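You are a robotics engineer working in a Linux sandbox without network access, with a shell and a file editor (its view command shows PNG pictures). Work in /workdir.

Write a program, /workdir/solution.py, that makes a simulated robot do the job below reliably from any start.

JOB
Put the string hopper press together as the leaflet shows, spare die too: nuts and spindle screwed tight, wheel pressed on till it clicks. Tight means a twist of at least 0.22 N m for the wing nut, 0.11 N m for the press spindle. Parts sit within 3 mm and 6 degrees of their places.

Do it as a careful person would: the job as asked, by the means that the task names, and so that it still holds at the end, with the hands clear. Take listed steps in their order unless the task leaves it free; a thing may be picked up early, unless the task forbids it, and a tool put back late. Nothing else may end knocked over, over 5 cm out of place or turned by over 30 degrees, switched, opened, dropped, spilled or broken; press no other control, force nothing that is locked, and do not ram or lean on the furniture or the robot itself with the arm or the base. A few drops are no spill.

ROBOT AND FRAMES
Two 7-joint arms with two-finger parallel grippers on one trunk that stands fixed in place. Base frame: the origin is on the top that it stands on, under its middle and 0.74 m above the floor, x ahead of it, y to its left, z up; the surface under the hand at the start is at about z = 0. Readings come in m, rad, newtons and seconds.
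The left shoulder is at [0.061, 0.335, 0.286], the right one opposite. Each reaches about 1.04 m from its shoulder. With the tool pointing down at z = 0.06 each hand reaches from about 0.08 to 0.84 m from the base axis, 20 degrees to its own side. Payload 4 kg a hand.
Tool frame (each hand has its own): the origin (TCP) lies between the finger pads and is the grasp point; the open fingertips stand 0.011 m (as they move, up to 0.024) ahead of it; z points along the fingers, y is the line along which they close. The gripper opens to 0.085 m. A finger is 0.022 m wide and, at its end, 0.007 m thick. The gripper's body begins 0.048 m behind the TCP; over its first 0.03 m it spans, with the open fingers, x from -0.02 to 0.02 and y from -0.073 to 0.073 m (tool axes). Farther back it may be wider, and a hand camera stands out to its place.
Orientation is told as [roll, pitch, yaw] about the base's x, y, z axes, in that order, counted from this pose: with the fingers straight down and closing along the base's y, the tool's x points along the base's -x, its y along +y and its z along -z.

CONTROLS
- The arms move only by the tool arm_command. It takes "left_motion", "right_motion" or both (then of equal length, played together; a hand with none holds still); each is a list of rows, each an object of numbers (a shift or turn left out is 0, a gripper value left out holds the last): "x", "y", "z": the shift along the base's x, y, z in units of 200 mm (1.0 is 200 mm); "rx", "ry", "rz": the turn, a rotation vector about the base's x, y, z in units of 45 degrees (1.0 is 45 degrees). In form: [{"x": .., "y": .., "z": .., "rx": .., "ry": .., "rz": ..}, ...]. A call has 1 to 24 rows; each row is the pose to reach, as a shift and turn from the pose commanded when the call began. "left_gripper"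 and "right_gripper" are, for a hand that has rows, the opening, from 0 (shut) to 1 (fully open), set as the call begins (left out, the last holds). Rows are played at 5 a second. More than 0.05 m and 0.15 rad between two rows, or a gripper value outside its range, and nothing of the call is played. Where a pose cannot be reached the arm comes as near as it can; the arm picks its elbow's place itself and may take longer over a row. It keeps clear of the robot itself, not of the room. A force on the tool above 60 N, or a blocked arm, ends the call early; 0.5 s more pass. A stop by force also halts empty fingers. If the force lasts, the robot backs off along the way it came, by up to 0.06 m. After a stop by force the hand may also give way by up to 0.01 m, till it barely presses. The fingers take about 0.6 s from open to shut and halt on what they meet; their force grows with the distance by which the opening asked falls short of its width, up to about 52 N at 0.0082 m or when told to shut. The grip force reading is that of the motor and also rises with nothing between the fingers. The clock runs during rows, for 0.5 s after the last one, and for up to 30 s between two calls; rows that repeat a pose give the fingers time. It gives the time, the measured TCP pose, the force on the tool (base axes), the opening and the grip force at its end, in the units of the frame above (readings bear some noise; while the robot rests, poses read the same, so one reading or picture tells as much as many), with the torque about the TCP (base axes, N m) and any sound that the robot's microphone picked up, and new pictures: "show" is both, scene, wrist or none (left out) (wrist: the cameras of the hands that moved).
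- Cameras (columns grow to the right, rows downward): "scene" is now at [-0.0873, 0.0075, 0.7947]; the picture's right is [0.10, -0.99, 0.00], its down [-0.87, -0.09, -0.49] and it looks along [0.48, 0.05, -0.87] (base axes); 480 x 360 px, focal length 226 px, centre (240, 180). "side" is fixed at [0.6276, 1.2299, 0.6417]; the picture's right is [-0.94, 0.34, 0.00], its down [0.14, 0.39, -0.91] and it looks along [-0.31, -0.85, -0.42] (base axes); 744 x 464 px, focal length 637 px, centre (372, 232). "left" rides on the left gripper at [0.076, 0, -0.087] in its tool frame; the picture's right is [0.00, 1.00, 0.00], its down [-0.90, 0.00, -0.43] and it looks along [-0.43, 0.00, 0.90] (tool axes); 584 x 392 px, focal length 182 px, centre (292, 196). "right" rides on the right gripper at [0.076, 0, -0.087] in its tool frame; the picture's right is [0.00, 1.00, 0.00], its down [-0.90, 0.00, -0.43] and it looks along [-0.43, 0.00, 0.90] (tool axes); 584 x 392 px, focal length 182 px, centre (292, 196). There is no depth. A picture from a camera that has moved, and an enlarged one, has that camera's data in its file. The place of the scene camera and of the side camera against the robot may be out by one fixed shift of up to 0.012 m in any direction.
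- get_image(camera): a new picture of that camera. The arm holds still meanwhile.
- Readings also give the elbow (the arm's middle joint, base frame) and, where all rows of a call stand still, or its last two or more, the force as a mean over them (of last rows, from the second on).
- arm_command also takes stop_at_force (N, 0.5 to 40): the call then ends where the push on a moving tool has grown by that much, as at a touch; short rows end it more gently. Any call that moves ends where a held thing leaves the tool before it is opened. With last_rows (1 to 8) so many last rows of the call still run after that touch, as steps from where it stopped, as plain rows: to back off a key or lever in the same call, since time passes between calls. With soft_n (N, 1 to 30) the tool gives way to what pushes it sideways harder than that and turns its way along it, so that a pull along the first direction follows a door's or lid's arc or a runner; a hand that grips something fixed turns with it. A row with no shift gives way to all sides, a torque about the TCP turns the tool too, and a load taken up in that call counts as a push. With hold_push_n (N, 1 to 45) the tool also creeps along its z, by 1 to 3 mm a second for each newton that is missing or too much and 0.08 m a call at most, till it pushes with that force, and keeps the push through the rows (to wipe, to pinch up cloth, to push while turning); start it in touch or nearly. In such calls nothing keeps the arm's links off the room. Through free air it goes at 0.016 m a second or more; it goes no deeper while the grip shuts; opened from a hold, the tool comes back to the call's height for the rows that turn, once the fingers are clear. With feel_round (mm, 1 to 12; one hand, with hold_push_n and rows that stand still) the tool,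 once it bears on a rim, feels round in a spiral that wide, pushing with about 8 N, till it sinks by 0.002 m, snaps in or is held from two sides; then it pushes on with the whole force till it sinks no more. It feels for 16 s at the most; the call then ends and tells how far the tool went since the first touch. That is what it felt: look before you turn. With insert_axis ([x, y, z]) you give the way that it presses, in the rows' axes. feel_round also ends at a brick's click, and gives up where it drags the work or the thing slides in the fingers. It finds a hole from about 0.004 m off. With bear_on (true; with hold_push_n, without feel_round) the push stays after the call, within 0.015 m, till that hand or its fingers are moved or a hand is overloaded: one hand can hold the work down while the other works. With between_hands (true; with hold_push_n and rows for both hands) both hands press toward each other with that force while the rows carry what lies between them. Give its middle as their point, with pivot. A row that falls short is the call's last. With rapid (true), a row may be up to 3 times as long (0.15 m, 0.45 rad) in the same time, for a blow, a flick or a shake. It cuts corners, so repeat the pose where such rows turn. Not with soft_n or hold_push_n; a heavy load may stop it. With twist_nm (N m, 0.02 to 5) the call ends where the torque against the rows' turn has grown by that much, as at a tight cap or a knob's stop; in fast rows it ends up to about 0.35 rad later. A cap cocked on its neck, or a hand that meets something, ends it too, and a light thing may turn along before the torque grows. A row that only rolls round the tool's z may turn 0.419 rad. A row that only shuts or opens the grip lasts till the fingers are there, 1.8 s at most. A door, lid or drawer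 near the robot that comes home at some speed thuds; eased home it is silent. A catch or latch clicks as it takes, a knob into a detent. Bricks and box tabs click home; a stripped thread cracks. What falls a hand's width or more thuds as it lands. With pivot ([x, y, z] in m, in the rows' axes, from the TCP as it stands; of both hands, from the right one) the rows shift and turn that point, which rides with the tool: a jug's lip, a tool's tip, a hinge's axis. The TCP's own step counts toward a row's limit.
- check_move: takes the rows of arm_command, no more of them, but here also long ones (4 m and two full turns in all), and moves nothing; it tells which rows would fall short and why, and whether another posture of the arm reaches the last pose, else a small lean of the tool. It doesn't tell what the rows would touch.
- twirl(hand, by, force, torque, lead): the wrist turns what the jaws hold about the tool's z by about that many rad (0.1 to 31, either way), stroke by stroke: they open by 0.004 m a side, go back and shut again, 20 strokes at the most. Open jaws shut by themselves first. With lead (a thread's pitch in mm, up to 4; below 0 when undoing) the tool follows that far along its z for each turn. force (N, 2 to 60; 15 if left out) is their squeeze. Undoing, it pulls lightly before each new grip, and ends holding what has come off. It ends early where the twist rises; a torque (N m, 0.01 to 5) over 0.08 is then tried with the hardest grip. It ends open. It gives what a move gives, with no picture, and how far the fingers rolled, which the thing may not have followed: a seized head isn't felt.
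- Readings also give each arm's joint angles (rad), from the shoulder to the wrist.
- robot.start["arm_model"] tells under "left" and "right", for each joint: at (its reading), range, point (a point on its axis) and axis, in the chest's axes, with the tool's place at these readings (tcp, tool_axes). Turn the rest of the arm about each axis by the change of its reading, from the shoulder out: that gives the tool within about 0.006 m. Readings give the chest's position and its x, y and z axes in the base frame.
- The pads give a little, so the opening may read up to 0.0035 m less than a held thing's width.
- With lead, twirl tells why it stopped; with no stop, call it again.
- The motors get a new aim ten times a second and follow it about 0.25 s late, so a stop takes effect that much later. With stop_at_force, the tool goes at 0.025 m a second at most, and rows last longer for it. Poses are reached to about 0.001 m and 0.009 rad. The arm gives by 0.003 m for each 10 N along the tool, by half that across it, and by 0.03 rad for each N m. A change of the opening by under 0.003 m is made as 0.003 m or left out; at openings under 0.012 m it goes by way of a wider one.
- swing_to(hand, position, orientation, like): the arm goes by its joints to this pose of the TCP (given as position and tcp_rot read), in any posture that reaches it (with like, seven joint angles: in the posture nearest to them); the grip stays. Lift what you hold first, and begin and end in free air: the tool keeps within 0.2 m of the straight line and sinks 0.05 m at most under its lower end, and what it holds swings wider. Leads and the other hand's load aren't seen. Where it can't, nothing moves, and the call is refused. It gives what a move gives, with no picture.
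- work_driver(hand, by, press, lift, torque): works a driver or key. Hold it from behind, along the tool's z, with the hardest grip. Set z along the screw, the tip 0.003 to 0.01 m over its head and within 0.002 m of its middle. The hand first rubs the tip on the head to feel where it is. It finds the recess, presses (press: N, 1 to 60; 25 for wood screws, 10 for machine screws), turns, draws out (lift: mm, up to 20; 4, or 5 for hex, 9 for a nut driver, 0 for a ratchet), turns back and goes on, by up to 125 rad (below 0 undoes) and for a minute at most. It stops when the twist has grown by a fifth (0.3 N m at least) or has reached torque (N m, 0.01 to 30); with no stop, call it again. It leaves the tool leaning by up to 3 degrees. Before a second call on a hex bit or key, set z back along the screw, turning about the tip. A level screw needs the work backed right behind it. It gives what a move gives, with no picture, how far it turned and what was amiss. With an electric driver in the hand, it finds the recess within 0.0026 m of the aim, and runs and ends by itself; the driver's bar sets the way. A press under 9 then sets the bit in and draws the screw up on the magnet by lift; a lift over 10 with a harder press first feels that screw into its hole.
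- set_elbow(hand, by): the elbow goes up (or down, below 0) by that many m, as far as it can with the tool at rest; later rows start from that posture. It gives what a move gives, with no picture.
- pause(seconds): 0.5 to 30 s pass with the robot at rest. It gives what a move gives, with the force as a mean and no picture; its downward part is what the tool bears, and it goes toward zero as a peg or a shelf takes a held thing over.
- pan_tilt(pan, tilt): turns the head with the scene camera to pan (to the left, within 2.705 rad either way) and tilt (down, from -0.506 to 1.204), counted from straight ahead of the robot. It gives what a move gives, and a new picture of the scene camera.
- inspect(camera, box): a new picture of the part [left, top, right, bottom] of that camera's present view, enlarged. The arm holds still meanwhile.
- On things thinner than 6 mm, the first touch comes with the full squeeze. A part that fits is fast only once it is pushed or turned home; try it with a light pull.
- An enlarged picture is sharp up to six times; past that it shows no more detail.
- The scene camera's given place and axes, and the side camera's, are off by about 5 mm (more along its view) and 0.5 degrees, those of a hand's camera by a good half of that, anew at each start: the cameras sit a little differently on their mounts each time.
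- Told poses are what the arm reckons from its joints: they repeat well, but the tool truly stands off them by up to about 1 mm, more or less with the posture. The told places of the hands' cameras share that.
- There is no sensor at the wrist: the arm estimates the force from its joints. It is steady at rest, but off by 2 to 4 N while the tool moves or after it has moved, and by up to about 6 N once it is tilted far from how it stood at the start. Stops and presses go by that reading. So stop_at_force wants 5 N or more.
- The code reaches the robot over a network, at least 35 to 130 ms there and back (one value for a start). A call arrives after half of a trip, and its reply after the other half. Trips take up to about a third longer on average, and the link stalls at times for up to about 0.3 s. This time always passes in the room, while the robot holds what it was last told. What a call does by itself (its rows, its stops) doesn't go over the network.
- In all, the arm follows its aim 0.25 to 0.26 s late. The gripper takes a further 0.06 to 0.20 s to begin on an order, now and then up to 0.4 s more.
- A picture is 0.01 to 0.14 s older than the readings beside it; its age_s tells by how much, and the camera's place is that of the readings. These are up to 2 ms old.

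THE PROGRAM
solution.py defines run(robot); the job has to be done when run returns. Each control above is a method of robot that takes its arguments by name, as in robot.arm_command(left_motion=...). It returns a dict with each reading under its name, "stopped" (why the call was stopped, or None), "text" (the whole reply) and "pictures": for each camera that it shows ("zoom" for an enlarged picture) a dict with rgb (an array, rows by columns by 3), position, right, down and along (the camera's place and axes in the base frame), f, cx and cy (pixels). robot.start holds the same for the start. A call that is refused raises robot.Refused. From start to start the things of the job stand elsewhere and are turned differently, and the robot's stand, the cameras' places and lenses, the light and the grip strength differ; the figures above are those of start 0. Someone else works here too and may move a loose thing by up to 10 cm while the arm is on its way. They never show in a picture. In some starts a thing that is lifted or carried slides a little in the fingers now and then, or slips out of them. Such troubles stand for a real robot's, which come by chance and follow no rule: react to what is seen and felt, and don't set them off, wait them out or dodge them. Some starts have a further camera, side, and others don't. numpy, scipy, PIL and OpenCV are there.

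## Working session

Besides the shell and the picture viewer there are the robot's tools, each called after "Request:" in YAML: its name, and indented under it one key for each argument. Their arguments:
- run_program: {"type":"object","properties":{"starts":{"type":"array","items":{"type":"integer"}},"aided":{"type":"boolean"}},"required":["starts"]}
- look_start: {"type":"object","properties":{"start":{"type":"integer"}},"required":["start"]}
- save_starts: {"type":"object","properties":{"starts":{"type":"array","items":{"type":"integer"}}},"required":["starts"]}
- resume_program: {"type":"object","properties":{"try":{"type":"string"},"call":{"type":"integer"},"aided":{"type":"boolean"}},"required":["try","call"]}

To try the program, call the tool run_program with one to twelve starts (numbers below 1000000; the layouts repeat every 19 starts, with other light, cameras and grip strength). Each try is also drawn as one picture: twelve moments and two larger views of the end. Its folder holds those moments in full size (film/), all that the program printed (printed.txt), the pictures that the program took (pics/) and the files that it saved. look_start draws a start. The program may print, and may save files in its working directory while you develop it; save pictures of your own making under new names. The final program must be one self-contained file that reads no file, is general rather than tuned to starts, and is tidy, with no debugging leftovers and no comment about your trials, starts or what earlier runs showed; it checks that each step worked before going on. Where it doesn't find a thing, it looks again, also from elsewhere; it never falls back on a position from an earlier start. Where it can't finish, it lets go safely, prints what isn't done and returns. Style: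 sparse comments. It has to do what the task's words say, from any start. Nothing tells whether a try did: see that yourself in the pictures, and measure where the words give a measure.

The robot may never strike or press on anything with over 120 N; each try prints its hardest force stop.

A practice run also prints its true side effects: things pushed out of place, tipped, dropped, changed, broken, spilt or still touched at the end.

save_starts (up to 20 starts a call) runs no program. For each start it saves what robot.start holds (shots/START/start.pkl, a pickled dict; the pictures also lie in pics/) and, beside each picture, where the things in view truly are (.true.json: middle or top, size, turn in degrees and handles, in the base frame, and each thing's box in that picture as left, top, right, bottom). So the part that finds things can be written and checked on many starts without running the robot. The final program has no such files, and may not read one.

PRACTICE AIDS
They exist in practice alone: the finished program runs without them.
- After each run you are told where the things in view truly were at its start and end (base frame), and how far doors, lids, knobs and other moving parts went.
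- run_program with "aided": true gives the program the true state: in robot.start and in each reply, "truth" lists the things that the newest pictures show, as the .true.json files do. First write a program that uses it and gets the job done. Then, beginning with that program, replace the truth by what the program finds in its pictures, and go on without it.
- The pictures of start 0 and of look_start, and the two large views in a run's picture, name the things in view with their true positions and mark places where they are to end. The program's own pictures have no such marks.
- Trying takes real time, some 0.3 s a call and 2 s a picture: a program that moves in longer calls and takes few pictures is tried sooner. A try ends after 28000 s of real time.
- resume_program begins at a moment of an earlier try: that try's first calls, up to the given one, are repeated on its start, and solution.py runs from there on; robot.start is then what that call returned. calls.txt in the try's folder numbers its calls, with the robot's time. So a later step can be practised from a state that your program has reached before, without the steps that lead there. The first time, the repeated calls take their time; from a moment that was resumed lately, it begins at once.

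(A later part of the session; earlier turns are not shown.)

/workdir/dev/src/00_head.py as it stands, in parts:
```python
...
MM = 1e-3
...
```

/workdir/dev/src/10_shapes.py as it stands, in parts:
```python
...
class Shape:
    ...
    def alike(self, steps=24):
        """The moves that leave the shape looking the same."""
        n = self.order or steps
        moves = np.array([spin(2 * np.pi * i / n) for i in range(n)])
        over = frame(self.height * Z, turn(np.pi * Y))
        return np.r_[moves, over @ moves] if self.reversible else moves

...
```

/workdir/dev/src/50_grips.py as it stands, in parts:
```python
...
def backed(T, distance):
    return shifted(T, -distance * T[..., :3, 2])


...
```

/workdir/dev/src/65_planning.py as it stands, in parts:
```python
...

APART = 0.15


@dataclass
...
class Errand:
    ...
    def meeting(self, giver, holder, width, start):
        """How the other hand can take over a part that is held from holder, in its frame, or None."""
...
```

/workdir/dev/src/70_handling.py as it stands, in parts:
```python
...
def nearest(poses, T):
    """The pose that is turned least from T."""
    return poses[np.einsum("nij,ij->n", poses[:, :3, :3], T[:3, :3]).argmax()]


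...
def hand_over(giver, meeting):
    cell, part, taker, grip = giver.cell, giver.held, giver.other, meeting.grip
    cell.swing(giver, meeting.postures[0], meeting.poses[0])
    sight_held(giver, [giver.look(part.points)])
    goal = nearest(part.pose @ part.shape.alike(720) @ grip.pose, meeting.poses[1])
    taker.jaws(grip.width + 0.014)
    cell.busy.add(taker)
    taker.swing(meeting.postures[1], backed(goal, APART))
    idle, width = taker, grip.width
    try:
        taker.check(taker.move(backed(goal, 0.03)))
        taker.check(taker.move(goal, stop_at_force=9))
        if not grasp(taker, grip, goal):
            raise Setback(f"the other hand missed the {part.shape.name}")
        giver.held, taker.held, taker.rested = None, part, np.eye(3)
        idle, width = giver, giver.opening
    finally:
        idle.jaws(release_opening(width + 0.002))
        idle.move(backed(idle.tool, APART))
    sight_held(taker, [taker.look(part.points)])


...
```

```bash
cd /workdir; cat dev/src/60_cell.py dev/src/75_fastening.py dev/src/80_job.py; cat /tmp/e1.py
```

```text
# ---------------------------------------------------------------- the cell

def gaze(eye, yaw, lean=15 * DEG):
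    """The tool pose that has the camera at eye, looking about straight down."""
    R = turn(yaw * Z) @ turn(lean * Y) @ DOWN
    return frame(np.array(eye) - R @ CAMERA_AT, R)


class Cell:
    """The robot and what it knows of the things round it."""

    def __init__(self, robot):
        self.robot, self.readings = robot, robot.start
        self.arms = [Arm(self, hand) for hand in HANDS]
        self.busy = set(self.arms)
        self.scenery = [Thing(UNEXPLORED, np.eye(4))]
        self.mat = self.socket = self.stand = None
        self.loose, self.fitted, self.clicked = [], [], False
        self.tried = Counter()

    @property
    def holder(self):
        return next((a for a in self.arms if a.held), None)

    def call(self, control, **arguments):
        try:
            reply = getattr(self.robot, control)(**arguments)
        except self.robot.Refused as refusal:
            raise Refusal(f"{control} was refused: {refusal}") from None
        if "left_position" in reply:
            self.readings = reply
        self.clicked |= bool(re.search(r"heard:.*(snap|click)", reply["text"]))
        return reply

    def obstacles(self, but=None):
        return [t for t in (*self.scenery, self.stand, *self.fitted, *self.loose) if t is not None and t is not but]

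    def reach(self, arm, poses):
        """Swing the arm to the handiest of the tool poses; whether there was one."""
        poses = poses[gap_to(self.obstacles(), carry_balls(poses, hand_balls(arm.opening))) > 0.02]
        best = best_stroke(arm, poses[:, None], np.zeros(len(poses)), arm.joints)
        if best:
            self.swing(arm, best[2], best[1][0])
        return bool(best)

    def swing(self, arm, posture, pose):
        if arm.other in self.busy:
            self.park(arm.other)
        self.busy.add(arm)
        arm.swing(posture, pose)

    def park(self, arm):
        arm.swing(arm.aside[norm(arm.aside - arm.joints).argmin()])
        self.busy.discard(arm)

    def overview(self, arm, x, y):
        """A picture from above of the strip of table across y, or None."""
        if not self.reach(arm, np.array([gaze((x, y, 0.47), yaw * DEG) for yaw in (90, -90)])):
            return None
        return arm.look(np.array([(x + dx, y + dy, 0) for dx in (-0.28, 0.28) for dy in (-0.17, 0.17)]), 0)

    def survey(self, x=0.33, y=0.0):
        left, right = self.arms
        stops = [(right, -0.43), (right, -0.25), (right, -0.07), (left, 0.47), (left, 0.29), (left, 0.11)]
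        views = [self.overview(arm, x, y + across) for arm, across in stops]
        return [v for v in views if v]

    def turning_views(self, arm):
        """Pictures of the stand from above with the hand turned three ways."""
        over = self.stand.pose[:3, 3] + 0.25 * Z
        poses = np.array([frame(over, turn(a * Z) @ DOWN) for a in np.arange(24) * np.pi / 12])
        _, cost, q = arm.rate(poses[:, None], arm.joints)
        cost = np.where(np.abs(q[..., 6]) > 1.5, cost, np.inf)
        i, j = np.unravel_index(cost.argmin(), cost.shape)
        self.swing(arm, arm.links.follow(q[i, j][None], poses[i])[0][0], poses[i])
        way = -np.sign(arm.wrist)
        views = [arm.look(self.stand.points, 0.015)]
        for rise in (0.07, -0.07):
            arm.check(arm.roll(2 * way))
            arm.check(arm.step(rise * Z))
            views.append(arm.look(self.stand.points, 0.015))
        return views

    def on_bench(self, points):
        return (np.abs(carry(inverse(self.mat.pose), points)[:, :2]) < [0.36, 0.72]).all(1)

    def before_leaflet(self, points):
        return points[carry(inverse(self.mat.pose), points)[:, 0] < 0.18]

    def take_stock(self, shift=0.0):
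        """Find the mat, the stand and the parts, and calibrate the hands' cameras."""
        views = self.survey(0.33 + shift, shift)
        self.mat = find_plate(MAT, "blue", views, MAT_TOP)
        self.stand = find_plate(STAND, "red", views, 0.028, self.before_leaflet)
        for arm in self.arms[::1 if self.arms[0] in self.busy else -1]:
            self.stand = calibrate(arm, self.stand, self.turning_views(arm))
        self.mat = fit(self.mat, views, spread((3, 3, 0), (0, 0, 0.3)), [self.stand]).thing
        self.socket = Thing(SOCKET, self.mat.pose @ frame(np.array(SOCKET_AT) * MM))
        self.scenery = [self.mat, self.socket, *(Thing(s, self.mat.pose) for s in (FIXTURES, LEAFLET, WALL))]
        self.update(views, self.on_bench)

    def missing(self):
        have = [t.shape for t in (*self.loose, *self.fitted, *(a.held for a in self.arms if a.held))]
        return [shape for shape, count in KIT.items() for _ in range(count - have.count(shape))]

    def update(self, views, within, any_way=False):
        """Bring the loose parts in a region up to date with the views."""
        for part in [p for p in self.loose if within(p.middle[None])[0]]:
            seen = refine(part, views, self.obstacles(part))
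            if seen.count > 30 and seen.score > SURE:
                part.pose = seen.thing.pose
            elif seen.count > 30:
                self.loose.remove(part)
        known = [t for t in self.obstacles() if t.shape is not WALL]
        for found in find_parts(self.missing(), views, known, within, any_way):
            if found.thing.shape in self.missing():
                self.loose.append(found.thing)

    def review(self, spot, radius=0.14, any_way=False):
        """Look again, from two sides, at what lies round the spot."""
        ring = np.array([spot * [1, 1, 0] + radius * heading(a) for a in np.arange(8) * np.pi / 4])
        arm, views = self.arms[int(spot[1] < 0)], []
        arm.jaws(FULL_OPENING)
        for side in (-0.05, 0.05):
            eye = (np.clip(spot[0], 0.2, 0.5), spot[1] + side, 0.4)
            if self.reach(arm, np.array([gaze(eye, yaw * DEG) for yaw in range(0, 360, 30)])):
                views.append(arm.look(ring))
        if views:
            self.update(views, lambda p: self.on_bench(p) & (norm((p - spot)[:, :2]) < radius), any_way)

    def search(self, attempt):
        """Survey the whole bench again, from other places than before."""
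        for arm in self.arms:
            arm.jaws(FULL_OPENING)
        shift = 0.06 * heading(2.4 * attempt)
        self.update(self.survey(0.3 + shift[0], self.mat.pose[1, 3] + shift[1]), self.on_bench, any_way=True)

    def refind_stand(self):
        """Look for the stand from high above, with a hand that is free."""
        arm, middle = next(a for a in self.arms if not a.held), self.stand.middle
        poses = [np.array([gaze((np.clip(middle[0], 0.25, 0.4), middle[1] + side, 0.5), yaw * DEG) for yaw in (90, -90)]) for side in (-0.08, 0.08)]
        ring = np.array([middle * [1, 1, 0] + 0.26 * heading(a) for a in np.arange(8) * np.pi / 4])
        views = [arm.look(ring, 0) for T in poses if self.reach(arm, T)]
        fits = [fit(self.stand, views, spread((4, 4, 1), (0, 0, 2)), self.obstacles(self.stand), reach=0.012)]
        if fits[0].score < SURE:
            fits.append(fit(find_plate(STAND, "red", views, 0.028, self.before_leaflet), views, spread((1, 1, 0.5), (0, 0, 0.3))))
        self.move_stand(max(fits, key=lambda f: f.score).thing.pose)

    def move_stand(self, pose):
        change = pose @ inverse(self.stand.pose)
        for thing in (self.stand, *self.fitted):
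            thing.pose = change @ thing.pose


# --------------------------------------------------------------- fastening

PITCH_MM = 1.25
NUT_TWIST, SPINDLE_TWIST = 0.5, 0.25  # N m, well over what is asked, as the reading may be out
NUT_HOME, SPINDLE_HOME = 0.166, 0.142
WRIST_RANGE = 2.7
HUB_GRIP, = pinches((0, 0, 6), 17.8, (4,))
COLLAR_GRIP, = pinches((0, 0, 44), 29.8, (5,))
WHEEL_PUSH, = pinches((0, 0, 18), 0, (0,))


def centre_on(arm, part, grip):
    """Measure a part that stands on its thread or stub; the nearest tool pose for the grip."""
    seen = sight_upright(arm, part, 0)
    if seen.score < 0.3:
        raise Astray(part, "is not where it was put")
    part.pose = seen.thing.pose
    return nearest(part.pose @ part.shape.alike(720) @ grip.pose, arm.tool)


def close_in(arm, goal):
    if norm(goal[:3, 3] - arm.tool[:3, 3]) > 4 * MM:
        arm.check(arm.move(goal, stop_at_force=9))
    arm.settle(goal)


def check_home(arm, part, height):
    withdraw(arm)
    centre_on(arm, part, HUB_GRIP)
    if part.pose[2, 3] - arm.cell.stand.pose[2, 3] > height + 2.5 * MM:
        raise Setback(f"the {part.shape.name} binds before it is home")


def nut_stroke(arm, nut):
    """Grip the hub between the wings, turn it by up to half a turn and let go; the twist at the end."""
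    ahead = rotvec(arm.tool[:3, :3].T @ centre_on(arm, nut, HUB_GRIP)[:3, :3])[2]
    arm.check(arm.roll((arm.wrist + ahead + WRIST_RANGE) % np.pi - WRIST_RANGE - arm.wrist))
    close_in(arm, nearest(nut.pose @ NUT.alike() @ HUB_GRIP.pose, arm.tool))
    arm.jaws(0)
    if abs(arm.opening - HUB_GRIP.width) > 3 * MM:
        arm.jaws(0.05)
        raise Setback("the fingers missed the wing nut's hub")
    if arm.roll(min(np.pi, WRIST_RANGE - arm.wrist), 0.1, twist_nm=NUT_TWIST)["stopped"]:
        for _ in range(16):
            if arm.twist > 1.4 * NUT_TWIST or arm.wrist > WRIST_RANGE + 0.2:
                break
            arm.check(arm.roll(4 * DEG))
    loaded = arm.twist
    arm.jaws(0.05)
    return loaded - arm.twist


def screw_nut(cell, nut):
    arm = hover(cell, nut, 0.05)
    for _ in range(30):
        if nut_stroke(arm, nut) > NUT_TWIST:
            return check_home(arm, nut, NUT_HOME)
    raise Setback("the wing nut does not come tight")


def screw_spindle(cell, spindle):
    arm = hover(cell, spindle, 0.045)
    for _ in range(10):
        close_in(arm, centre_on(arm, spindle, COLLAR_GRIP))
        height = arm.tool[2, 3]
        reply = arm.call("twirl", hand=arm.name, by=25, force=30, torque=SPINDLE_TWIST, lead=PITCH_MM)
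        spindle.pose = shifted(spindle.pose, (arm.tool[2, 3] - height) * Z)
        if "twist" in (reply["stopped"] or "") and reply["fingers rolled"] < 0.5:
            return check_home(arm, spindle, SPINDLE_HOME)
    raise Setback("the press spindle does not come tight")


def press_wheel(cell, wheel):
    """Push on the wheel's middle with shut fingers, harder and harder, till it clicks."""
    if cell.clicked:
        return
    arm = hover(cell, wheel, 0)
    top = centre_on(arm, wheel, WHEEL_PUSH)
    close_in(arm, backed(top, 4 * MM))
    arm.move(backed(top, -6 * MM), stop_at_force=8)
    for push in (20, 30, 38, 45):
        if not cell.clicked:
            arm.command([{}] * 8, hold_push_n=push)
    for _ in range(8):
        if not cell.clicked and arm.force[2] < 53:
            arm.step(-1 * MM * Z)
    arm.step(0.02 * Z)
    withdraw(arm)
    if not cell.clicked:
        raise Setback("the hand wheel does not click")


# ----------------------------------------------------------------- the job

ATTEMPTS = 12


@dataclass
class Step:
    """A part, and its seat, rise and slack (see Place) in mm on its host."""
    shape: Shape
    host: Shape
    at: tuple
    rise: float
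    slack: float
    fasten: object = None


STEPS = [
    Step(STAR_DIE, STAND, (*SPARE_AT, PLATE_TOP), 6, 6),
    Step(DISH, STAND, (0, POST_Y, PLATE_TOP), 6, 6),
    *(Step(SHORT_SPACER, STAND, (x, POST_Y, PLATE_TOP), 164, 27) for x in (-POST_X, POST_X)),
    Step(BRACKET, STAND, (0, POST_Y, 58), 124, 3),
    Step(NOODLE_DIE, BRACKET, (0, 0, 0), 12, 8),
    Step(BARREL, NOODLE_DIE, (0, 0, 3.7), 14, 4),
    Step(PISTON, BARREL, (0, 0, 26), 36, 8),
    *(Step(LONG_SPACER, STAND, (x, POST_Y, 70), 112, 5) for x in (-POST_X, POST_X)),
    Step(BRIDGE, STAND, (0, POST_Y, 150), 32, 3),
    *(Step(NUT, STAND, (x, POST_Y, 174), 8, 3.5, screw_nut) for x in (-POST_X, POST_X)),
    Step(SPINDLE, BRIDGE, (0, 0, 1.5), 14.5, 5, screw_spindle),
    Step(WHEEL, SPINDLE, (0, 0, 53.4), 10.6, 3, press_wheel)]


def fetch(cell, shape, place):
    """Get a part of that shape into a hand with a grip that suits the place; the arm."""
    for _ in range(6):
        goal = place
        if not cell.holder:
            plan = choose_plan(cell, shape, place)
            take(plan)
            goal = plan.goal
        arm = cell.holder
        if stroke_to(arm, place):
            return arm
        if goal is not place and stroke_to(arm, goal):
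            put(arm, goal)
        elif meeting := Errand(cell, arm.held, place).meeting(arm, inverse(arm.grip), arm.opening, arm.joints):
            hand_over(arm, meeting)
        else:
            set_down(arm)
    raise Setback(f"no grip suits the {shape.name}")


def mount(cell, shape, place):
    """Set a part in the place and see that it sits there."""
    cell.clicked = False
    arm = fetch(cell, shape, place)
    part = arm.held
    put(arm, place)
    if not sits_right(arm, part, 0.3):
        raise Astray(part, "does not sit in its place")
    cell.loose.remove(part)
    cell.fitted.append(part)
    cell.tried.clear()


def place_for(cell, step):
    host = next(t for t in (cell.stand, *cell.fitted) if t.shape is step.host)
    return Place(host, frame(np.array(step.at) * MM), step.rise * MM, step.slack * MM)


def do_step(cell, index):
    step = STEPS[index]
    if len(cell.fitted) == index:
        mount(cell, step.shape, place_for(cell, step))
    if step.fasten:
        step.fasten(cell, cell.fitted[index])


def back_off(arm):
    """Get the hand out into free air, upwards if it holds something."""
    if arm.held:
        over_stand = norm((arm.held.middle - arm.cell.stand.middle)[:2]) < 0.15
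        arm.step(np.clip((OVER_POSTS if over_stand else LIFT) - arm.held.points[:, 2].min(), 0, 1) * Z, stop_at_force=15)
    elif clearance(arm.cell.obstacles(), arm.tool, FULL_OPENING) < 0.008:
        arm.move(backed(arm.tool, 0.04), stop_at_force=12)


def landed_in_place(cell, part, place):
    """Whether a part that went astray over its place sits in it after all; it then counts as fitted."""
    if norm((part.middle - place.pose[:3, 3])[:2]) > 0.04:
        return False
    if part in cell.loose:
        cell.loose.remove(part)
    seated = Thing(part.shape, nearest(place.seats(part.shape, 720), part.pose))
    if sits_right(hover(cell, seated, FULL_OPENING), seated, 0.42):
        cell.fitted.append(seated)
    return seated in cell.fitted


def recover(cell, index, trouble, attempt):
    """Bring the hands and what is known of the bench to a state from which the step can be tried again."""
    thing = getattr(trouble, "thing", None)
    for arm in list(cell.busy):
        back_off(arm)
        if arm.held and (thing is arm.held or (thing is None and attempt % 2 == 0)):
            thing = arm.held
            set_down(arm)
    if isinstance(trouble, Missing):
        cell.search(attempt)
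    elif thing is cell.stand or thing in cell.fitted:
        cell.refind_stand()
    elif thing is not None and not landed_in_place(cell, thing, place_for(cell, STEPS[index])):
        cell.review(thing.middle, 0.16, any_way=True)


def persist(action, remedy):
    """Try the action till it works, with the remedy before each new attempt."""
    trouble = None
    for attempt in range(ATTEMPTS):
        try:
            if trouble:
                remedy(trouble, attempt)
            return action(attempt)
        except Setback as setback:
            trouble = setback
    raise trouble


def stand_clear(cell):
    """Let go of what the hands hold and take them away from the work."""
    for arm in sorted(cell.busy, key=lambda a: a.held is None):
        back_off(arm)
        if arm.held:
            set_down(arm)
        cell.park(arm)


def assemble(cell, todo):
    while todo:
        persist(lambda _: do_step(cell, todo[0]), lambda *how: recover(cell, todo[0], *how))
        todo.pop(0)


def run(robot):
    cell, todo = Cell(robot), list(range(len(STEPS)))
    try:
        persist(lambda attempt: cell.take_stock(0.03 * (attempt % 3) * (-1) ** attempt), lambda *_: None)
        assemble(cell, todo)
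    except Setback as trouble:
        print(f"Stopped: {trouble}. Not done: {', '.join(STEPS[i].shape.name for i in todo)}.")
    try:
        persist(lambda _: stand_clear(cell), lambda *_: None)
    except Setback as trouble:
        print(f"The hands could not be taken clear: {trouble}.")
def EXPERIMENT(cell):
    for shape in (STAR_DIE, DISH, WHEEL, PISTON):
        part = next(p for p in cell.loose if p.shape is shape)
        place = Place(cell.mat, free_spots(cell, part, cell.obstacles(part))[0], attitude=DOWN)
        keep = GRIPS[shape]; GRIPS[shape] = keep + SPARE_GRIPS[shape]
        log("==== STEP flip", shape.name)
        try:
            put(fetch(cell, shape, place), place)
        finally:
            GRIPS[shape] = keep
        cell.loose.remove(part)
        cell.review(part.middle, 0.16, any_way=True)
        if shape in (STAR_DIE, DISH):
            assemble(cell, [int(shape is DISH)])
        else:
            part = next(p for p in cell.loose if p.shape is shape)
            place = Place(cell.mat, free_spots(cell, part, cell.obstacles(part))[0])
            log("==== STEP back", shape.name)
            put(fetch(cell, shape, place), place)
    stand_clear(cell)
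```

```bash
cd /workdir; cat dev/src/30_motion.py; cat dev/trace.py; cat dev/sum.sh dev/lg.sh dev/build.sh dev/resume.sh
```

```text
# ------------------------------------------------------------------ motion

COARSE_HAND = np.concatenate([chain((0, 0, -0.01), (0, 0, -0.01), 0.055), chain((0, -0.03, -0.07), (0, 0.03, -0.07), 0.05),
                              chain((0.05, 0, -0.13), (0.05, 0, -0.13), 0.06), chain((0, 0, -0.13), (0, 0, -0.31), 0.05)])


def gap_to(things, balls, reach=0.04):
    """The least gap, up to reach, between each set of balls and the things, the table or the robot's body."""
    x, y, z, radius = np.ascontiguousarray(np.moveaxis(balls, -1, 0))
    gaps, pad = z - radius, radius + reach
    near = x - pad < BODY[:, 0].max() + BODY[:, 3].max()
    if near.any():
        gaps[near] = np.minimum(gaps[near], (cdist(balls[near][:, :3], BODY[:, :3]) - BODY[:, 3]).min(1) - radius[near])
    for thing in things:
        lo, hi = thing.bounds
        near = (z - pad < hi[2]) & (y + pad > lo[1]) & (y - pad < hi[1]) & (x + pad > lo[0]) & (x - pad < hi[0])
        if near.any():
            gaps[near] = np.minimum(gaps[near], thing.distance(balls[near][:, :3]) - radius[near])
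    return np.minimum(gaps.min(-1), reach)


def rows_for(shift, rot, n):
    steps = np.linspace(0, 1, n + 1)[1:, None] * np.r_[shift / 0.2, rot / (45 * DEG)]
    return [dict(zip(("x", "y", "z", "rx", "ry", "rz"), map(float, s))) for s in steps]


def lazy_path(lengths, clear):
    """A short path from node 0 to node 1, or None. Links are tested as needed; one that fails casts doubt on its neighbours."""
    doubt, verdicts = np.ones(len(lengths)), np.zeros(lengths.shape)
    for _ in range(120):
        costs = (lengths * np.where(verdicts > 0, 1, doubt[:, None] * doubt) + 0.3) * (verdicts >= 0)
        total, before = dijkstra(costs, indices=1, return_predecessors=True)
        if not np.isfinite(total[0]):
            break
        path = [0]
        while path[-1] != 1:
            path.append(before[path[-1]])
        for a, b in zip(path, path[1:]):
            verdicts[a, b] = verdicts[b, a] = 1 if verdicts[a, b] or clear(a, b) else -1
            if verdicts[a, b] < 0:
                doubt[[a, b]] += 0.1
                break
        else:
            return path
    return None


class Arm:
    """One arm: its readings, its moves and the search for clear postures and routes."""

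    def __init__(self, cell, name):
        self.cell, self.name = cell, name
        self.links = Linkage(cell.robot.start, name)
        self.side = np.sign(self.links.shoulder[1])
        self.lens = cell.robot.start["pictures"][name]
        self.camera_error = np.eye(4)
        self.held = self.grip = self.rested = None
        self.rng = np.random.default_rng(0)

    @property
    def other(self):
        return next(a for a in self.cell.arms if a is not self)

    def reading(self, key):
        return self.cell.readings[f"{self.name}_{key}"]

    @property
    def tool(self):
        return frame(self.reading("position"), Rotation.from_euler("xyz", self.reading("tcp_rot")).as_matrix() @ DOWN)

    @property
    def joints(self):
        return np.array(self.reading("joint angles"))

    @property
    def opening(self):
        return self.reading("opening")

    @property
    def force(self):
        return np.array(self.reading("force"))

    @property
    def twist(self):
        """The torque against a roll of the tool."""
        return -self.tool[:3, 2] @ self.reading("ft_torque")

    @property
    def wrist(self):
        """The last joint's angle, counted the way the tool rolls."""
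        return self.joints[6] * self.links.signs[6]

    @property
    def balls(self):
        """The hand and what it holds, in the tool frame."""
        hand = hand_balls(self.opening)
        return np.r_[hand, carry_balls(self.grip, self.held.shape.balls)] if self.held else hand

    def body(self, q):
        T, limbs = self.links.balls(q)
        return T, np.concatenate([limbs, carry_balls(T, COARSE_HAND)], 1)

    def robot_in_sight(self):
        """Balls of the robot that may hide things from this arm's camera."""
        fingers = carry_balls(self.tool, before_camera(hand_balls(self.opening)))
        return np.concatenate([fingers, BODY, self.other.body(self.other.joints[None])[1][0]])

    @cached_property
    def aside(self):
        """Postures that keep the arm out at its side, with the upper arm leaning away from the work."""
        poses = np.array([frame((0.27, 0.68 * self.side, 0.35), turn(a * Z) @ DOWN) for a in np.arange(12) * np.pi / 6])
        q = self.links.postures(poses).reshape(-1, 7)
        q = q[self.links.slack(q) > 0.25]
        lean = self.links.forward(q)[1][:, 3] @ (-0.3, self.side, 0)
        return q[lean > np.percentile(lean, 80)]

    def arm_gap(self, q, things, other_joints):
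        """Clearance of the limbs from the things and the own hand, and of the whole arm from the other one."""
        balls, other = self.body(q)[1], self.other.body(other_joints[None])[1][0]
        return np.min([gap_to(things, balls[:, 3:16], 0.05) - 0.01, ball_gap(balls[:, 16:20], balls[:, :8]), ball_gap(balls, other)], 0)

    def travel_gap(self, q):
        things = self.cell.obstacles()
        return np.minimum(gap_to(things, carry_balls(self.links.forward(q)[0], self.balls)), self.arm_gap(q, things, self.other.joints))

    def rate(self, strokes, start=None):
        """The cost of the best rough posture for each stroke of tool poses, and all postures' costs and angles."""
        count, length = strokes.shape[:2]
        q = self.links.postures(strokes.reshape(-1, 4, 4)).reshape(count, length, -1, 7)
        slack = self.links.slack(q).min(1)
        fine = (slack > JOINT_MARGIN) & (np.abs(np.diff(q, axis=1)).max((1, 3), initial=0) < 0.9)
        cost = (3 * np.maximum(0.35 - slack, 0) + 3 * np.maximum(0.4 - np.abs(q[..., 5]).min(1), 0)
                + 1.5 * np.maximum(np.abs(q[..., 1]).max(1) - 0.9, 0))
        if start is not None:
            change = np.abs(q[:, 0] - start)
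            cost += 0.4 * change.max(-1) + 0.05 * change.sum(-1)
        cost = np.where(fine, cost, np.inf)
        return cost.min(1), cost, q[:, 0]

    def posture(self, stroke, start=None):
        """Joint angles at the stroke's first pose from which all of it is clear, or None."""
        _, cost, q = self.rate(stroke[None], self.joints if start is None else start)
        order = np.argsort(cost[0])[:24]
        order = order[np.isfinite(cost[0, order])]
        if not len(order):
            return None
        things, fine, q = self.cell.obstacles(), np.ones(len(order), bool), q[0, order]
        for i, T in enumerate(stroke):
            q, miss = self.links.follow(q, T)
            fine &= (miss < 1e-3) & (self.links.slack(q) > 0.04) & (self.arm_gap(q, things, self.other.aside[0]) > 0.012)
            first = q if i == 0 else first
        return first[fine.argmax()] if fine.any() else None

    def waypoints(self, ends, stray, count=150):
        """Random postures round and between the two ends."""
        T = self.links.forward(ends)[0]
        share = self.rng.uniform(-0.3, 1.3, (count, 1))
        between, share = (share > 0) & (share < 1), np.clip(share, 0, 1)
        q = ends[0] * (1 - share) + ends[1] * share + between * self.rng.normal(0, stray, (count, 7))
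        via = self.links.forward(q)[0]
        offsets = stray * self.rng.uniform((-0.4, -0.4, 0), (0.4, 0.4, 0.7), (count, 3))
        via[:, :3, 3] = T[0, :3, 3] * (1 - share) + T[1, :3, 3] * share + offsets
        return self.links.follow(q, via, 4)[0]

    def route(self, goal):
        """Postures that lead to goal by straight lines in joint space."""
        ends = np.array([self.joints, goal])
        margins = self.travel_gap(ends) - 0.004

        def clear(a, b, room):
            q = np.linspace(a, b, int(np.abs(b - a).max() / 0.04) + 2)
            need = (margins + 0.04 * np.abs(q[:, None] - ends).max(-1)).min(1)
            return (self.travel_gap(q) > np.minimum(need, room)).all()

        if clear(*ends, 0.025):
            return [goal]
        T = self.links.forward(ends)[0]
        nodes = np.concatenate([self.links.follow(ends, shifted(T, lift * Z))[0] for lift in (0.03, 0.07, 0.14, 0.24)])
        for stray, room in ((0.15, 0.025), (0.3, 0.025), (0.5, 0.02), (0.9, 0.015), (0.3, 0.01)):
            nodes = np.r_[nodes, self.waypoints(ends, stray)]
            stops = np.r_[ends, nodes[(self.links.slack(nodes) > 0.05) & (self.travel_gap(nodes) > room)]]
            height = self.links.forward(stops)[0][:, 2, 3] * (4 if self.held else 0)
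            lengths = np.abs(stops[:, None] - stops).max(-1) + np.abs(height[:, None] - height)
            if path := lazy_path(lengths, lambda a, b: clear(stops[a], stops[b], room)):
                return list(stops[path[1:]])
        raise Setback(f"no clear way for the {self.name} arm")

    def swing(self, goal, pose=None):
        """Go to the posture goal through free air; pose is the exact tool pose there."""
        todo = self.route(goal)
        while todo:
            start, q = self.joints, todo[0]
            T = self.links.forward(np.linspace(start, q, 12))[0]
            path, step = T[:, :3, 3], np.abs(q - start).max()
            stray = norm(path - np.linspace(path[0], path[-1], 12)).max()
            end = T[-1] if len(todo) > 1 or pose is None else pose
            if step < 0.3 or (stray < 0.12 and path[:, 2].min() > min(path[0, 2], path[-1, 2]) - 0.03):
                try:
                    self.check(self.call(
                        "swing_to", hand=self.name, position=end[:3, 3].tolist(), like=q.tolist(),
                        orientation=Rotation.from_matrix(end[:3, :3] @ DOWN).as_euler("xyz").tolist()))
                    todo.pop(0)
                    continue
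                except Refusal:
                    if step < 0.3:
                        raise
            todo.insert(0, (start + q) / 2)

    def call(self, control, **arguments):
        reply = self.cell.call(control, **arguments)
        if holder := self.cell.holder:
            part = holder.held
            part.pose = holder.tool @ holder.grip
            if "left the tool" in (reply["stopped"] or "") or holder.opening < 1 * MM:
                holder.held = None
                raise Astray(part, "slipped out of the fingers")
        return reply

    def check(self, reply):
        if reply["stopped"]:
            raise Setback(reply["stopped"])

    def command(self, rows, opening=None, **options):
        if opening is not None:
            options[f"{self.name}_gripper"] = float(np.clip(opening / FULL_OPENING, 0, 1))
        return self.call("arm_command", **{f"{self.name}_motion": rows}, **options)

    def step(self, shift, rot=np.zeros(3), speed=0.12, **options):
        """A straight move by shift and rot; the last reply."""
        n = int(np.ceil(max(norm(shift) / (0.2 * speed), norm(rot) / 0.12, 1)))
        calls = -(-n // 24)
        for _ in range(calls):
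            reply = self.command(rows_for(shift / calls, rot / calls, -(-n // calls)), **options)
            if reply["stopped"]:
                break
        return reply

    def move(self, goal, **options):
        T = self.tool
        return self.step(goal[:3, 3] - T[:3, 3], rotvec(goal[:3, :3] @ T[:3, :3].T), **options)

    def roll(self, angle, per_row=0.4, **options):
        """Turn the tool about its own axis, clockwise if it points down."""
        return self.command(rows_for(np.zeros(3), angle * self.tool[:3, 2], min(24, 1 + int(abs(angle) / per_row))), **options)

    def settle(self, goal):
        for slack in (1, 1.5, 2):
            T = self.tool
            if norm(goal[:3, 3] - T[:3, 3]) < 0.6 * slack * MM and norm(rotvec(goal[:3, :3] @ T[:3, :3].T)) < 0.35 * slack * DEG:
                break
            self.check(self.move(goal))

    def jaws(self, opening):
        self.command([{}], opening)

    def pixels(self, T, points):
        """Where the points fall in the picture with the tool at T, their depths, and which of them are in it."""
        local = carry(inverse(T @ frame(CAMERA_AT, CAMERA_AXES)), points)
        centre = np.array([self.lens["cx"], self.lens["cy"]])
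        uv = centre + self.lens["f"] * local[:, :2] / np.maximum(local[:, 2:], 1e-3)
        return uv, local[:, 2], (local[:, 2] > 0.03) & (np.abs(uv - centre) < centre).all(1)

    def share_seen(self, T, points):
        hidden = behind(carry_balls(T, before_camera(self.balls)), points, carry(T, CAMERA_AT))
        return (self.pixels(T, points)[2] & ~hidden).mean()

    def look(self, points, margin=0.008):
        """An enlarged picture of the points, or None where they are out of sight."""
        uv, depth, inside = self.pixels(self.tool, points)
        if not inside.any():
            return None
        size = np.array([self.lens["cx"], self.lens["cy"]]) * 2
        pad = self.lens["f"] * margin / np.median(depth[inside]) + 2
        lo, hi = uv[inside].min(0) - pad, uv[inside].max(0) + pad
        half = np.clip(((hi - lo) / size).max(), 0.168, 1) * size / 2
        middle = np.clip((lo + hi) / 2, half, size - half)
        box = np.round(np.r_[middle - half, middle + half]).astype(int).tolist()
        return View(self.cell.call("inspect", camera=self.name, box=box)["pictures"]["zoom"], self)


# ---- dev harness
import pickle, time, traceback, base64, zlib, os, inspect as _inspect
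np.set_printoptions(precision=1, suppress=True, linewidth=200)
_LOG = open("log.txt", "w")
_N = dict(calls=0, pics=0, cell=None, depth=0)
def log(*a):
    c = _N["cell"]
    print(f"[{_N['calls']} t={c.readings['time_s'] if c else 0:.0f}]", *a, file=_LOG, flush=True)
_call = Cell.call
def _traced_call(self, control, **k):
    _N["cell"] = self
    try:
        r = _call(self, control, **k)
    except Exception as e:
        _N["calls"] += 1; log("REFUSED", control, e); raise
    _N["calls"] += 1
    if control not in ("inspect",):
        h = k.get("hand") or ("left" if "left_motion" in k else "right")
        rows = k.get(h + "_motion")
        last = np.array([rows[-1].get(n, 0) for n in ("x", "y", "z", "rx", "ry", "rz")]) * [200, 200, 200, 45, 45, 45] if rows else ""
        opts = {a: (round(b, 3) if isinstance(b, float) else b) for a, b in k.items() if not a.endswith("motion") and a not in ("hand", "position", "like", "orientation")}
        txt = [l for l in r["text"].split("\n") if not any(l.startswith(p) for p in ("left_", "right_", "time_s", "chest", "head"))]
        log("   ", control[:5], h[0], last, opts or "", "->", np.array(r[h + "_position"]) * 1e3, "F", np.array(r[h + "_force"]), "T", np.array(r[h + "_ft_torque"]) * 100,
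            "o", round(r[h + "_opening"] * 1e3, 1), "ff", r[h + "_finger_force"], "j7", r[h + "_joint angles"][6], "STOP " + r["stopped"][:140] if r["stopped"] else "", " | ".join(l for l in txt if not l.startswith("stopped"))[:400] if (r["stopped"] or control == "twirl" or "feel_round" in k or "hear" in r["text"] or "sound" in r["text"].lower()) else "")
    return r
Cell.call = _traced_call
def dumpview(v):
    return dict(rgb=v.rgb, f=v.f, cx=v.centre[0] + .5, cy=v.centre[1] + .5, position=v.told[:3, 3], right=v.told[:3, 0], down=v.told[:3, 1],
                along=v.told[:3, 2], hand=v.arm.name, tool=v.tool_, opening=v.opening_, q=v.q_, error=v.arm.camera_error)
_vinit = View.__init__
def _vi(self, picture, arm):
    _vinit(self, picture, arm); self.tool_, self.opening_, self.q_ = arm.tool, arm.opening, [a.joints for a in arm.cell.arms]
    self.n_ = _N["calls"]
    z = dumpview(self); z["rgb"] = cv2.imencode(".jpg", self.rgb[..., ::-1], [1, 96])[1]
    os.makedirs("v", exist_ok=True); pickle.dump(z, open(f"v/{self.n_}.pkl", "wb"))
View.__init__ = _vi
def _plain(t): return (t.shape.name, t.pose)
def _fitlog(f):
    def g(thing, views, *a, **k):
        _N["depth"] += 1
        try: r = f(thing, views, *a, **k)
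        finally: _N["depth"] -= 1
        views = [v for v in views if v]
        if _N["depth"] == 0 and views:
            who = _inspect.stack()[1].function
            axes = views[0].tool_[:3, :3] if who == "sight_held" else np.eye(3)
            log(who, thing.shape.name, [v.n_ for v in views], f"score {r.score:.2f} n {r.count}", "d", (r.thing.middle - thing.middle) @ axes * 1e3, "r", rotvec(r.thing.pose[:3, :3] @ thing.pose[:3, :3].T) @ axes / DEG, "at", r.thing.middle * 1e3, "tilt %.1f" % (angle_between(r.thing.axis, Z) / DEG))
            c = _N["cell"]
            os.makedirs("f", exist_ok=True)
            pickle.dump(dict(views=[v.n_ for v in views], before=_plain(thing), after=_plain(r.thing), others=[_plain(t) for t in c.obstacles(thing) + [a.held for a in c.arms if a.held and a.held is not thing]]), open(f"f/{_N['calls']}_{thing.shape.name.split()[-1]}.pkl", "wb"))
        return r
    return g
def _quiet(f):
    def g(*a, **k):
        _N["depth"] += 1; t0 = time.process_time()
        try: r = f(*a, **k)
        finally: _N["depth"] -= 1
        if f.__name__ == "find_parts": log("find_parts", [s.name for s in a[0]] if len(a[0]) < 6 else len(a[0]), [v.n_ for v in a[1]], "cpu %.0f" % (time.process_time() - t0), *(f"\n  found      {x.thing.shape.name} {x.score:.2f} {x.thing.middle * 1e3} tilt {angle_between(x.thing.axis, Z) / DEG:.0f}" for x in r))
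        if f.__name__ == "choose_plan": log("plan", a[1].name, "cpu %.1f" % (time.process_time() - t0), "from", r.part.middle * 1e3, "to", r.goal.host.shape.name, r.goal.pose[:3, 3] * 1e3, r.arm.name, "%.2f" % r.cost, "w %.0f" % (r.grip.width * 1e3), "z", r.grip.pose[:3, 2].round(2).tolist(), "at", r.grip.pose[:3, 3] * 1e3)
        return r
    return g
fit, refine = _fitlog(fit), _fitlog(refine)
find_parts, find_plate, calibrate, choose_plan = map(_quiet, (find_parts, find_plate, calibrate, choose_plan))
_ho, _sd = hand_over, set_down
def hand_over(g, m): log("HANDOVER from", g.name, "w %.0f" % (m.grip.width * 1e3), "at", m.poses[0, :3, 3] * 1e3, "z", m.poses[:, :3, 2].round(2).tolist()); return _ho(g, m)
def set_down(a): log("SETDOWN", a.name); return _sd(a)
SHAPES = {s.name: s for s in globals().values() if isinstance(s, Shape)}
def save_state(cell, todo):
    st = dict(todo=todo, start=_N["start"], calls=_N["calls"], stand=_plain(cell.stand), scenery=list(map(_plain, cell.scenery)), loose=list(map(_plain, cell.loose)),
              fitted=list(map(_plain, cell.fitted)), busy=[a.name for a in cell.busy], arms=[(a.camera_error, a.held and _plain(a.held), a.grip) for a in cell.arms], rested=[a.rested for a in cell.arms], readings={k: v for k, v in cell.readings.items() if k not in ("pictures", "truth")})
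    os.makedirs("s", exist_ok=True); pickle.dump(st, open(f"s/{_N['calls']}.pkl", "wb"))
def load_state(robot, st):
    now = robot.start
    class R:
        start = st["start"]
        def __getattr__(s, n): return getattr(robot, n)
    cell = Cell(R()); cell.readings = now if "left_position" in now else st["readings"]
    T = lambda p: Thing(SHAPES[p[0]], p[1])
    cell.stand, cell.scenery, cell.loose, cell.fitted = T(st["stand"]), *(list(map(T, st[k])) for k in ("scenery", "loose", "fitted"))
    cell.mat, cell.socket = cell.scenery[:2]
    cell.busy = {a for a in cell.arms if a.name in st["busy"]}
    for a, (e, h, g) in zip(cell.arms, st["arms"]): a.camera_error, a.held, a.grip = e, h and T(h), g
    for a, r in zip(cell.arms, st.get("rested", ())): a.rested = r
    _N.update(calls=st["calls"], start=st["start"], cell=cell)
    return cell
_do_step = do_step
def do_step(cell, i):
    log("==== STEP", i, STEPS[i].shape.name); save_state(cell, i)
    return _do_step(cell, i)
_recover = recover
def recover(cell, i, *a):
    save_state(cell, i); return _recover(cell, i, *a)
_su = sight_upright
def sight_upright(arm, part, tilt):
    _N["depth"] += 1
    try: r = _su(arm, part, tilt)
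    finally: _N["depth"] -= 1
    log("upright", part.shape.name, f"score {r.score:.2f} n {r.count}", "d", (r.thing.middle - part.middle) * 1e3, "foot %.1f" % ((r.thing.pose[2, 3] - arm.cell.stand.pose[2, 3]) * 1e3), "yaw %.0f" % (np.arctan2(r.thing.pose[1, 0], r.thing.pose[0, 0]) / DEG % 180), "tilt %.1f" % (angle_between(r.thing.axis, Z) / DEG))
    os.makedirs("f", exist_ok=True)
    pickle.dump(dict(views=[_N["calls"]], before=_plain(part), after=_plain(r.thing), others=[_plain(t) for t in arm.cell.obstacles(part)]), open(f"f/{_N['calls']}_{part.shape.name.split()[-1]}.pkl", "wb"))
    return r
_ns = nut_stroke
def nut_stroke(*a):
    r = _ns(*a); log("TWIST %.2f" % r); return r
_sinit = Setback.__init__
def _si(self, *a):
    log("!!!! SETBACK", *a); _sinit(self, *a)
Setback.__init__ = _si
RESUME = None
EXPERIMENT = None
_run = run
def run(robot):
    try:
        if RESUME:
            st = pickle.loads(zlib.decompress(base64.b64decode(RESUME)))
            cell = load_state(robot, st)
            return EXPERIMENT(cell) if EXPERIMENT else (assemble(cell, list(range(st["todo"], len(STEPS)))), stand_clear(cell))
        s = robot.start
        _N["start"] = {**{k: v for k, v in s.items() if k not in ("pictures", "truth")}, "pictures": {h: {k: v for k, v in s["pictures"][h].items() if k != "rgb"} for h in HANDS}}
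        _run(robot)
    except Exception:
        log(traceback.format_exc()); print(traceback.format_exc().splitlines()[-1])
    finally:
        log("END")
#!/bin/bash
# usage: sum.sh runs/X... : setbacks per step
for r in "$@"; do echo "#### $r"; grep -a "STEP\|SETB\|Error\|END" $r/log.txt | awk '/STEP/{s=$5; next} {m=$0; sub(/^\[[0-9]+ t=[0-9]+\] /,"",m); sub(/!!!! SETBACK /,"",m); m=substr(m,1,90); if (m==last && s==ls) {n++; next}; if (n) print "     x" n+1; n=0; last=m; ls=s; print "  " $1, "step", s, m} END{if(n) print "     x" n+1}'; done
#!/bin/bash
# usage: lg.sh run [from-call [to-call]] : the log without tracebacks
awk -v a=${2:-0} -v b=${3:-99999} '/^\[/{n=substr($1,2)+0} n>=a && n<=b' $1/log.txt | grep -v "^  File\|^    [a-zA-Z ~^]" | cut -c1-${W:-220}
#!/bin/bash
# usage: build.sh [extra files...]
cd /workdir; cat dev/src/*.py "$@" > solution.py; python3 -m py_compile solution.py
#!/bin/bash
# usage: resume.sh runs/X call [extra]
cd /workdir; python3 -c "
import base64,zlib
print('RESUME =',base64.b64encode(zlib.compress(open('$1/s/$2.pkl','rb').read())))" > /tmp/resume.py; shift; shift
dev/build.sh dev/trace.py /tmp/resume.py "$@"
```

```bash
cd /workdir; W=230 dev/lg.sh runs/037_start44 | grep -a "sight_held\|HANDOVER\|STEP\|plan\|SETB" | head -40
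```

```text
[32 t=49] ==== STEP flip star die
[32 t=49] plan star die cpu 4.4 from [327.5 520.2  16.4] to mat [427.1 411.7  10. ] left 0.82 w 59 z [0.0, 0.0, -1.0] at [ 0.   0.  27.3]
[43 t=71] sight_held star die [43] score 0.60 n 819 d [ 0.2 -0.5 -0.3] r [ 0.   0.1 -0. ] at [326.8 520.   76. ] tilt 18.9
[47 t=77] sight_held star die [47] score 0.61 n 823 d [-0.6 -0.4 -0.2] r [ 0.1  0.1 -0. ] at [426.  411.7  30.2] tilt 0.3
[51 t=82] plan star die cpu 2.0 from [427.1 411.7  18.8] to mat [427.1 411.7  10. ] right 1.93 w 59 z [-0.5, 0.0, -0.87] at [ 6.2  0.  25.7]
[63 t=105] sight_held star die [63] score 0.62 n 640 d [ 0.  -0.2 -0.1] r [-0.1  0.1 -0.1] at [428.3 413.   78. ] tilt 0.1
[63 t=105] HANDOVER from right w 52 at [ 481.7 -320.1  230.6] z [[0.34, 0.92, -0.17], [0.11, -0.99, -0.07]]
[65 t=110] !!!! SETBACK swing_to was refused: it found no way there; nothing moved
[69 t=114] sight_held star die [69] score 0.50 n 639 d [-0.8 -0.3  0.6] r [ 0.2 -0.   0.1] at [ 484.7 -301.   229.9] tilt 93.9
[80 t=134] sight_held star die [80] score 0.55 n 490 d [-1.7  0.2  3.4] r [ 1.9 -0.8  0. ] at [ 484.1 -304.5  227.8] tilt 95.6
[87 t=149] sight_held star die [87] score 0.62 n 485 d [ 0.1 -0.7  0.3] r [-1.7 -0.8  0. ] at [426.3 412.   29.9] tilt 178.3
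[97 t=161] ==== STEP 0 star die
[97 t=161] plan star die cpu 1.5 from [425.6 412.1  19.7] to press stand [306.7 131.8  28. ] left 2.49 w 52 z [0.0, 0.0, 1.0] at [  0.   -0.  -10.8]
[108 t=175] sight_held star die [108] score 0.63 n 492 d [-0.3 -0.5  0.1] r [-0.  -1.2 -0. ] at [426.6 411.9  77.2] tilt 178.9
[108 t=175] HANDOVER from left w 59 at [ 501.3 -137.2  356.9] z [[-0.12, -0.99, -0.04], [0.11, 0.99, 0.04]]
[112 t=184] sight_held star die [112] score 0.55 n 488 d [ 0.6 -0.1 -0.1] r [0.3 0.3 0. ] at [ 498.  -156.9  355.7] tilt 92.0
[123 t=201] sight_held star die [123] score 0.55 n 794 d [-0.6  0.   3.4] r [ 0.6 -0.6  0. ] at [ 498.4 -153.6  356.5] tilt 92.5
[133 t=228] sight_held star die [133] score 0.52 n 797 d [ 0.5 -0.  -1. ] r [0.1 0.1 0. ] at [306.7 131.4  56.6] tilt 0.2
[139 t=236] ==== STEP flip catch dish
[139 t=236] plan catch dish cpu 2.5 from [502.3 515.9  16.9] to mat [447.2 451.6  10. ] right 1.52 w 3 z [0.0, -0.83, -0.56] at [ 0. 60. 25.]
[151 t=251] sight_held catch dish [151] score 0.51 n 684 d [-0.4 -0.9  1.3] r [ 1.8 -1.7  0.6] at [503.  516.6  76.9] tilt 14.2
[151 t=251] HANDOVER from right w 69 at [ 453.  -325.1  190.2] z [[0.55, 0.8, -0.25], [0.03, -0.89, -0.45]]
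[157 t=264] sight_held catch dish [157] score 0.43 n 665 d [-0.5  0.7  1.8] r [ 0.2 -0.4  0.1] at [ 497.2 -288.   160.5] tilt 117.0
[157 t=264] sight_held catch dish [157] score 0.43 n 622 d [-0.1  1.6  0.1] r [ 0.9  0.1 -0.1] at [ 495.6 -288.8  161.3] tilt 116.2
[166 t=280] sight_held catch dish [166] score 0.47 n 678 d [-3.2 -0.6  3.8] r [-0.1 -2.4 -0. ] at [ 494.8 -292.5  160. ] tilt 115.3
[166 t=280] sight_held catch dish [166] score 0.47 n 683 d [-3.2 -0.8  3.8] r [-0.5 -2.4 -0.2] at [ 494.7 -292.5  159.9] tilt 115.0
[169 t=290] !!!! SETBACK the catch dish slipped out of the fingers
```

```bash
cd /workdir; n=$(grep -a -n HANDOVER runs/037_start44/log.txt | head -1 | cut -d: -f1); sed -n "$n,$((n+26))p" runs/037_start44/log.txt | cut -c1-210
```

```text
[63 t=105] HANDOVER from right w 52 at [ 481.7 -320.1  230.6] z [[0.34, 0.92, -0.17], [0.11, -0.99, -0.07]]
[64 t=108]     swing r   -> [492.4 249.9 438.7] F [-1.4 -2.2 -1.5] T [ 27. -24.  17.] o 58.8 ff 39.4 j7 -0.147  
[65 t=110]     swing r   -> [532.  -52.3 585.8] F [-1.6 -1.2 -0.6] T [-7.  4.  5.] o 58.8 ff 39.3 j7 0.096  
[65 t=110] !!!! SETBACK swing_to was refused: it found no way there; nothing moved
[66 t=110] REFUSED swing_to swing_to was refused: it found no way there; nothing moved
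[67 t=112]     swing r   -> [ 543.8 -284.6  460.1] F [-0.9 -1.4 -0.5] T [-12.  24.  26.] o 58.8 ff 39.5 j7 0.34  
[68 t=114]     swing r   -> [ 481.8 -319.7  230.6] F [-0.9 -2.8 -0.2] T [-28.  -2.  14.] o 58.8 ff 39.4 j7 0.579  
[69 t=114] sight_held star die [69] score 0.50 n 639 d [-0.8 -0.3  0.6] r [ 0.2 -0.   0.1] at [ 484.7 -301.   229.9] tilt 93.9
[70 t=115]     arm_c l [0 0 0 0 0 0] {'left_gripper': 0.774} -> [259.7 666.2 358.2] F [ 0.  -0.9 -0.9] T [ 23.  -2. -14.] o 66.0 ff 0.0 j7 -1.237  
[71 t=118]     swing l   -> [516.9 385.8 310.5] F [-1.3 -0.7  0.8] T [  6. -10.   1.] o 66.0 ff 0.1 j7 -1.08  
[72 t=121]     swing l   -> [429.2   2.4 306.7] F [-0.1 -0.1  1.1] T [28.  7.  5.] o 66.0 ff 0.2 j7 -0.798  
[73 t=125]     swing l   -> [ 465.7 -133.1  241.3] F [-2.   2.7  2. ] T [ 57. -18.  33.] o 66.0 ff 0.0 j7 -0.559  
[74 t=127]     arm_c l [  13.6 -118.6   -8.    -0.1    0.    -0. ]  -> [ 479.2 -252.1  234. ] F [-1.1  1.   2.8] T [59. -9. 16.] o 66.0 ff 0.1 j7 -0.559  
[75 t=129]     arm_c l [  3.3 -29.4  -2.7   0.2   0.1   0.2] {'stop_at_force': 9} -> [ 482.7 -280.6  231. ] F [-1.2  2.8  2. ] T [ 58. -15.  14.] o 66.0 ff 0.1 j7 -0.585  
[76 t=129]     arm_c l [-0.2 -0.9  0.3 -0.1 -0.1  0.2]  -> [ 482.9 -281.7  231.2] F [-1.2  1.7  2.2] T [ 64. -13.  21.] o 66.0 ff 0.0 j7 -0.571  
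[77 t=131]     arm_c l [0 0 0 0 0 0] {'left_gripper': 0.0} -> [ 482.6 -281.5  231.5] F [-2.3  2.5  2. ] T [52. -8. 22.] o 52.0 ff 40.0 j7 -0.569  
[78 t=132]     arm_c r [0 0 0 0 0 0] {'right_gripper': 0.821} -> [ 482.  -319.8  230.5] F [-1.4 -2.4  3. ] T [-48.  12.   2.] o 70.0 ff 0.0 j7 0.579  
[79 t=134]     arm_c r [ -51.8 -138.4   25.6    0.     0.     0. ]  -> [ 429.5 -459.2  256.5] F [-1.2 -1.8 -0.4] T [-3. 18.  1.] o 70.0 ff 0.0 j7 0.442  
[80 t=134] sight_held star die [80] score 0.55 n 490 d [-1.7  0.2  3.4] r [ 1.9 -0.8  0. ] at [ 484.1 -304.5  227.8] tilt 95.6
[81 t=139]     swing r   -> [ 262.1 -665.7  357.6] F [-0.2  0.5 -0.6] T [-17.   8. -12.] o 70.0 ff 0.0 j7 0.897  
[82 t=142]     swing l   -> [498.8 -43.5 203. ] F [-0.1 -0.3  2.6] T [37.  7.  3.] o 52.0 ff 39.9 j7 -0.625  
[83 t=144]     swing l   -> [426.1 353.6 167.4] F [ 0.9 -1.2  1.3] T [34.  9.  3.] o 52.0 ff 39.2 j7 -0.611  
[84 t=146]     swing l   -> [427.7 413.6 101.3] F [-0.1 -1.4  0.9] T [ 31. -18.  12.] o 52.0 ff 39.8 j7 -0.559  
[85 t=146]     arm_c l [ 0.1 -0.2  0.6 -0.2 -0.2 -0. ]  -> [427.9 413.5 102.2] F [ 0.2 -1.5  0.2] T [29. -3.  9.] o 52.0 ff 39.9 j7 -0.546  
[86 t=149]     arm_c l [ -0.1  -0.1 -48.3   0.2   0.5   0.1] {'stop_at_force': 9} -> [427.5 413.   53.3] F [-1.2 -0.5  1.2] T [ 16. -12.  15.] o 52.0 ff 39.9 j7 -0.576  
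[87 t=149] sight_held star die [87] score 0.62 n 485 d [ 0.1 -0.7  0.3] r [-1.7 -0.8  0. ] at [426.3 412.   29.9] tilt 178.3
[88 t=150]     arm_c l [ 0.9 -1.   0.9  1.7  0.2  0.1]  -> [429.3 412.1  55.4] F [-1.2 -1.8  0.3] T [ 39. -19.  -1.] o 52.0 ff 40.4 j7 -0.613  
```

```bash
cd /workdir; python3 - <<'E'
import re
p='dev/src/70_handling.py'; s=open(p).read()
s=s.replace("""    goal = nearest(part.pose @ part.shape.alike(720) @ grip.pose, meeting.poses[1])
    taker.jaws""","""    goal = backed(nearest(part.pose @ part.shape.alike(720) @ grip.pose, meeting.poses[1]), -HANDS_DISAGREE)
    taker.jaws""")
open(p,'w').write(s)
p='dev/src/65_planning.py'; s=open(p).read()
s=s.replace("APART = 0.15\n","APART = 0.15\nHANDS_DISAGREE = 3 * MM\n")
open(p,'w').write(s)
E
dev/build.sh dev/trace.py; df -h /workdir | tail -1; du -sh runs
```

```text
/dev/vda        252G  2.8G   79G   4% /
1.2G	runs
```

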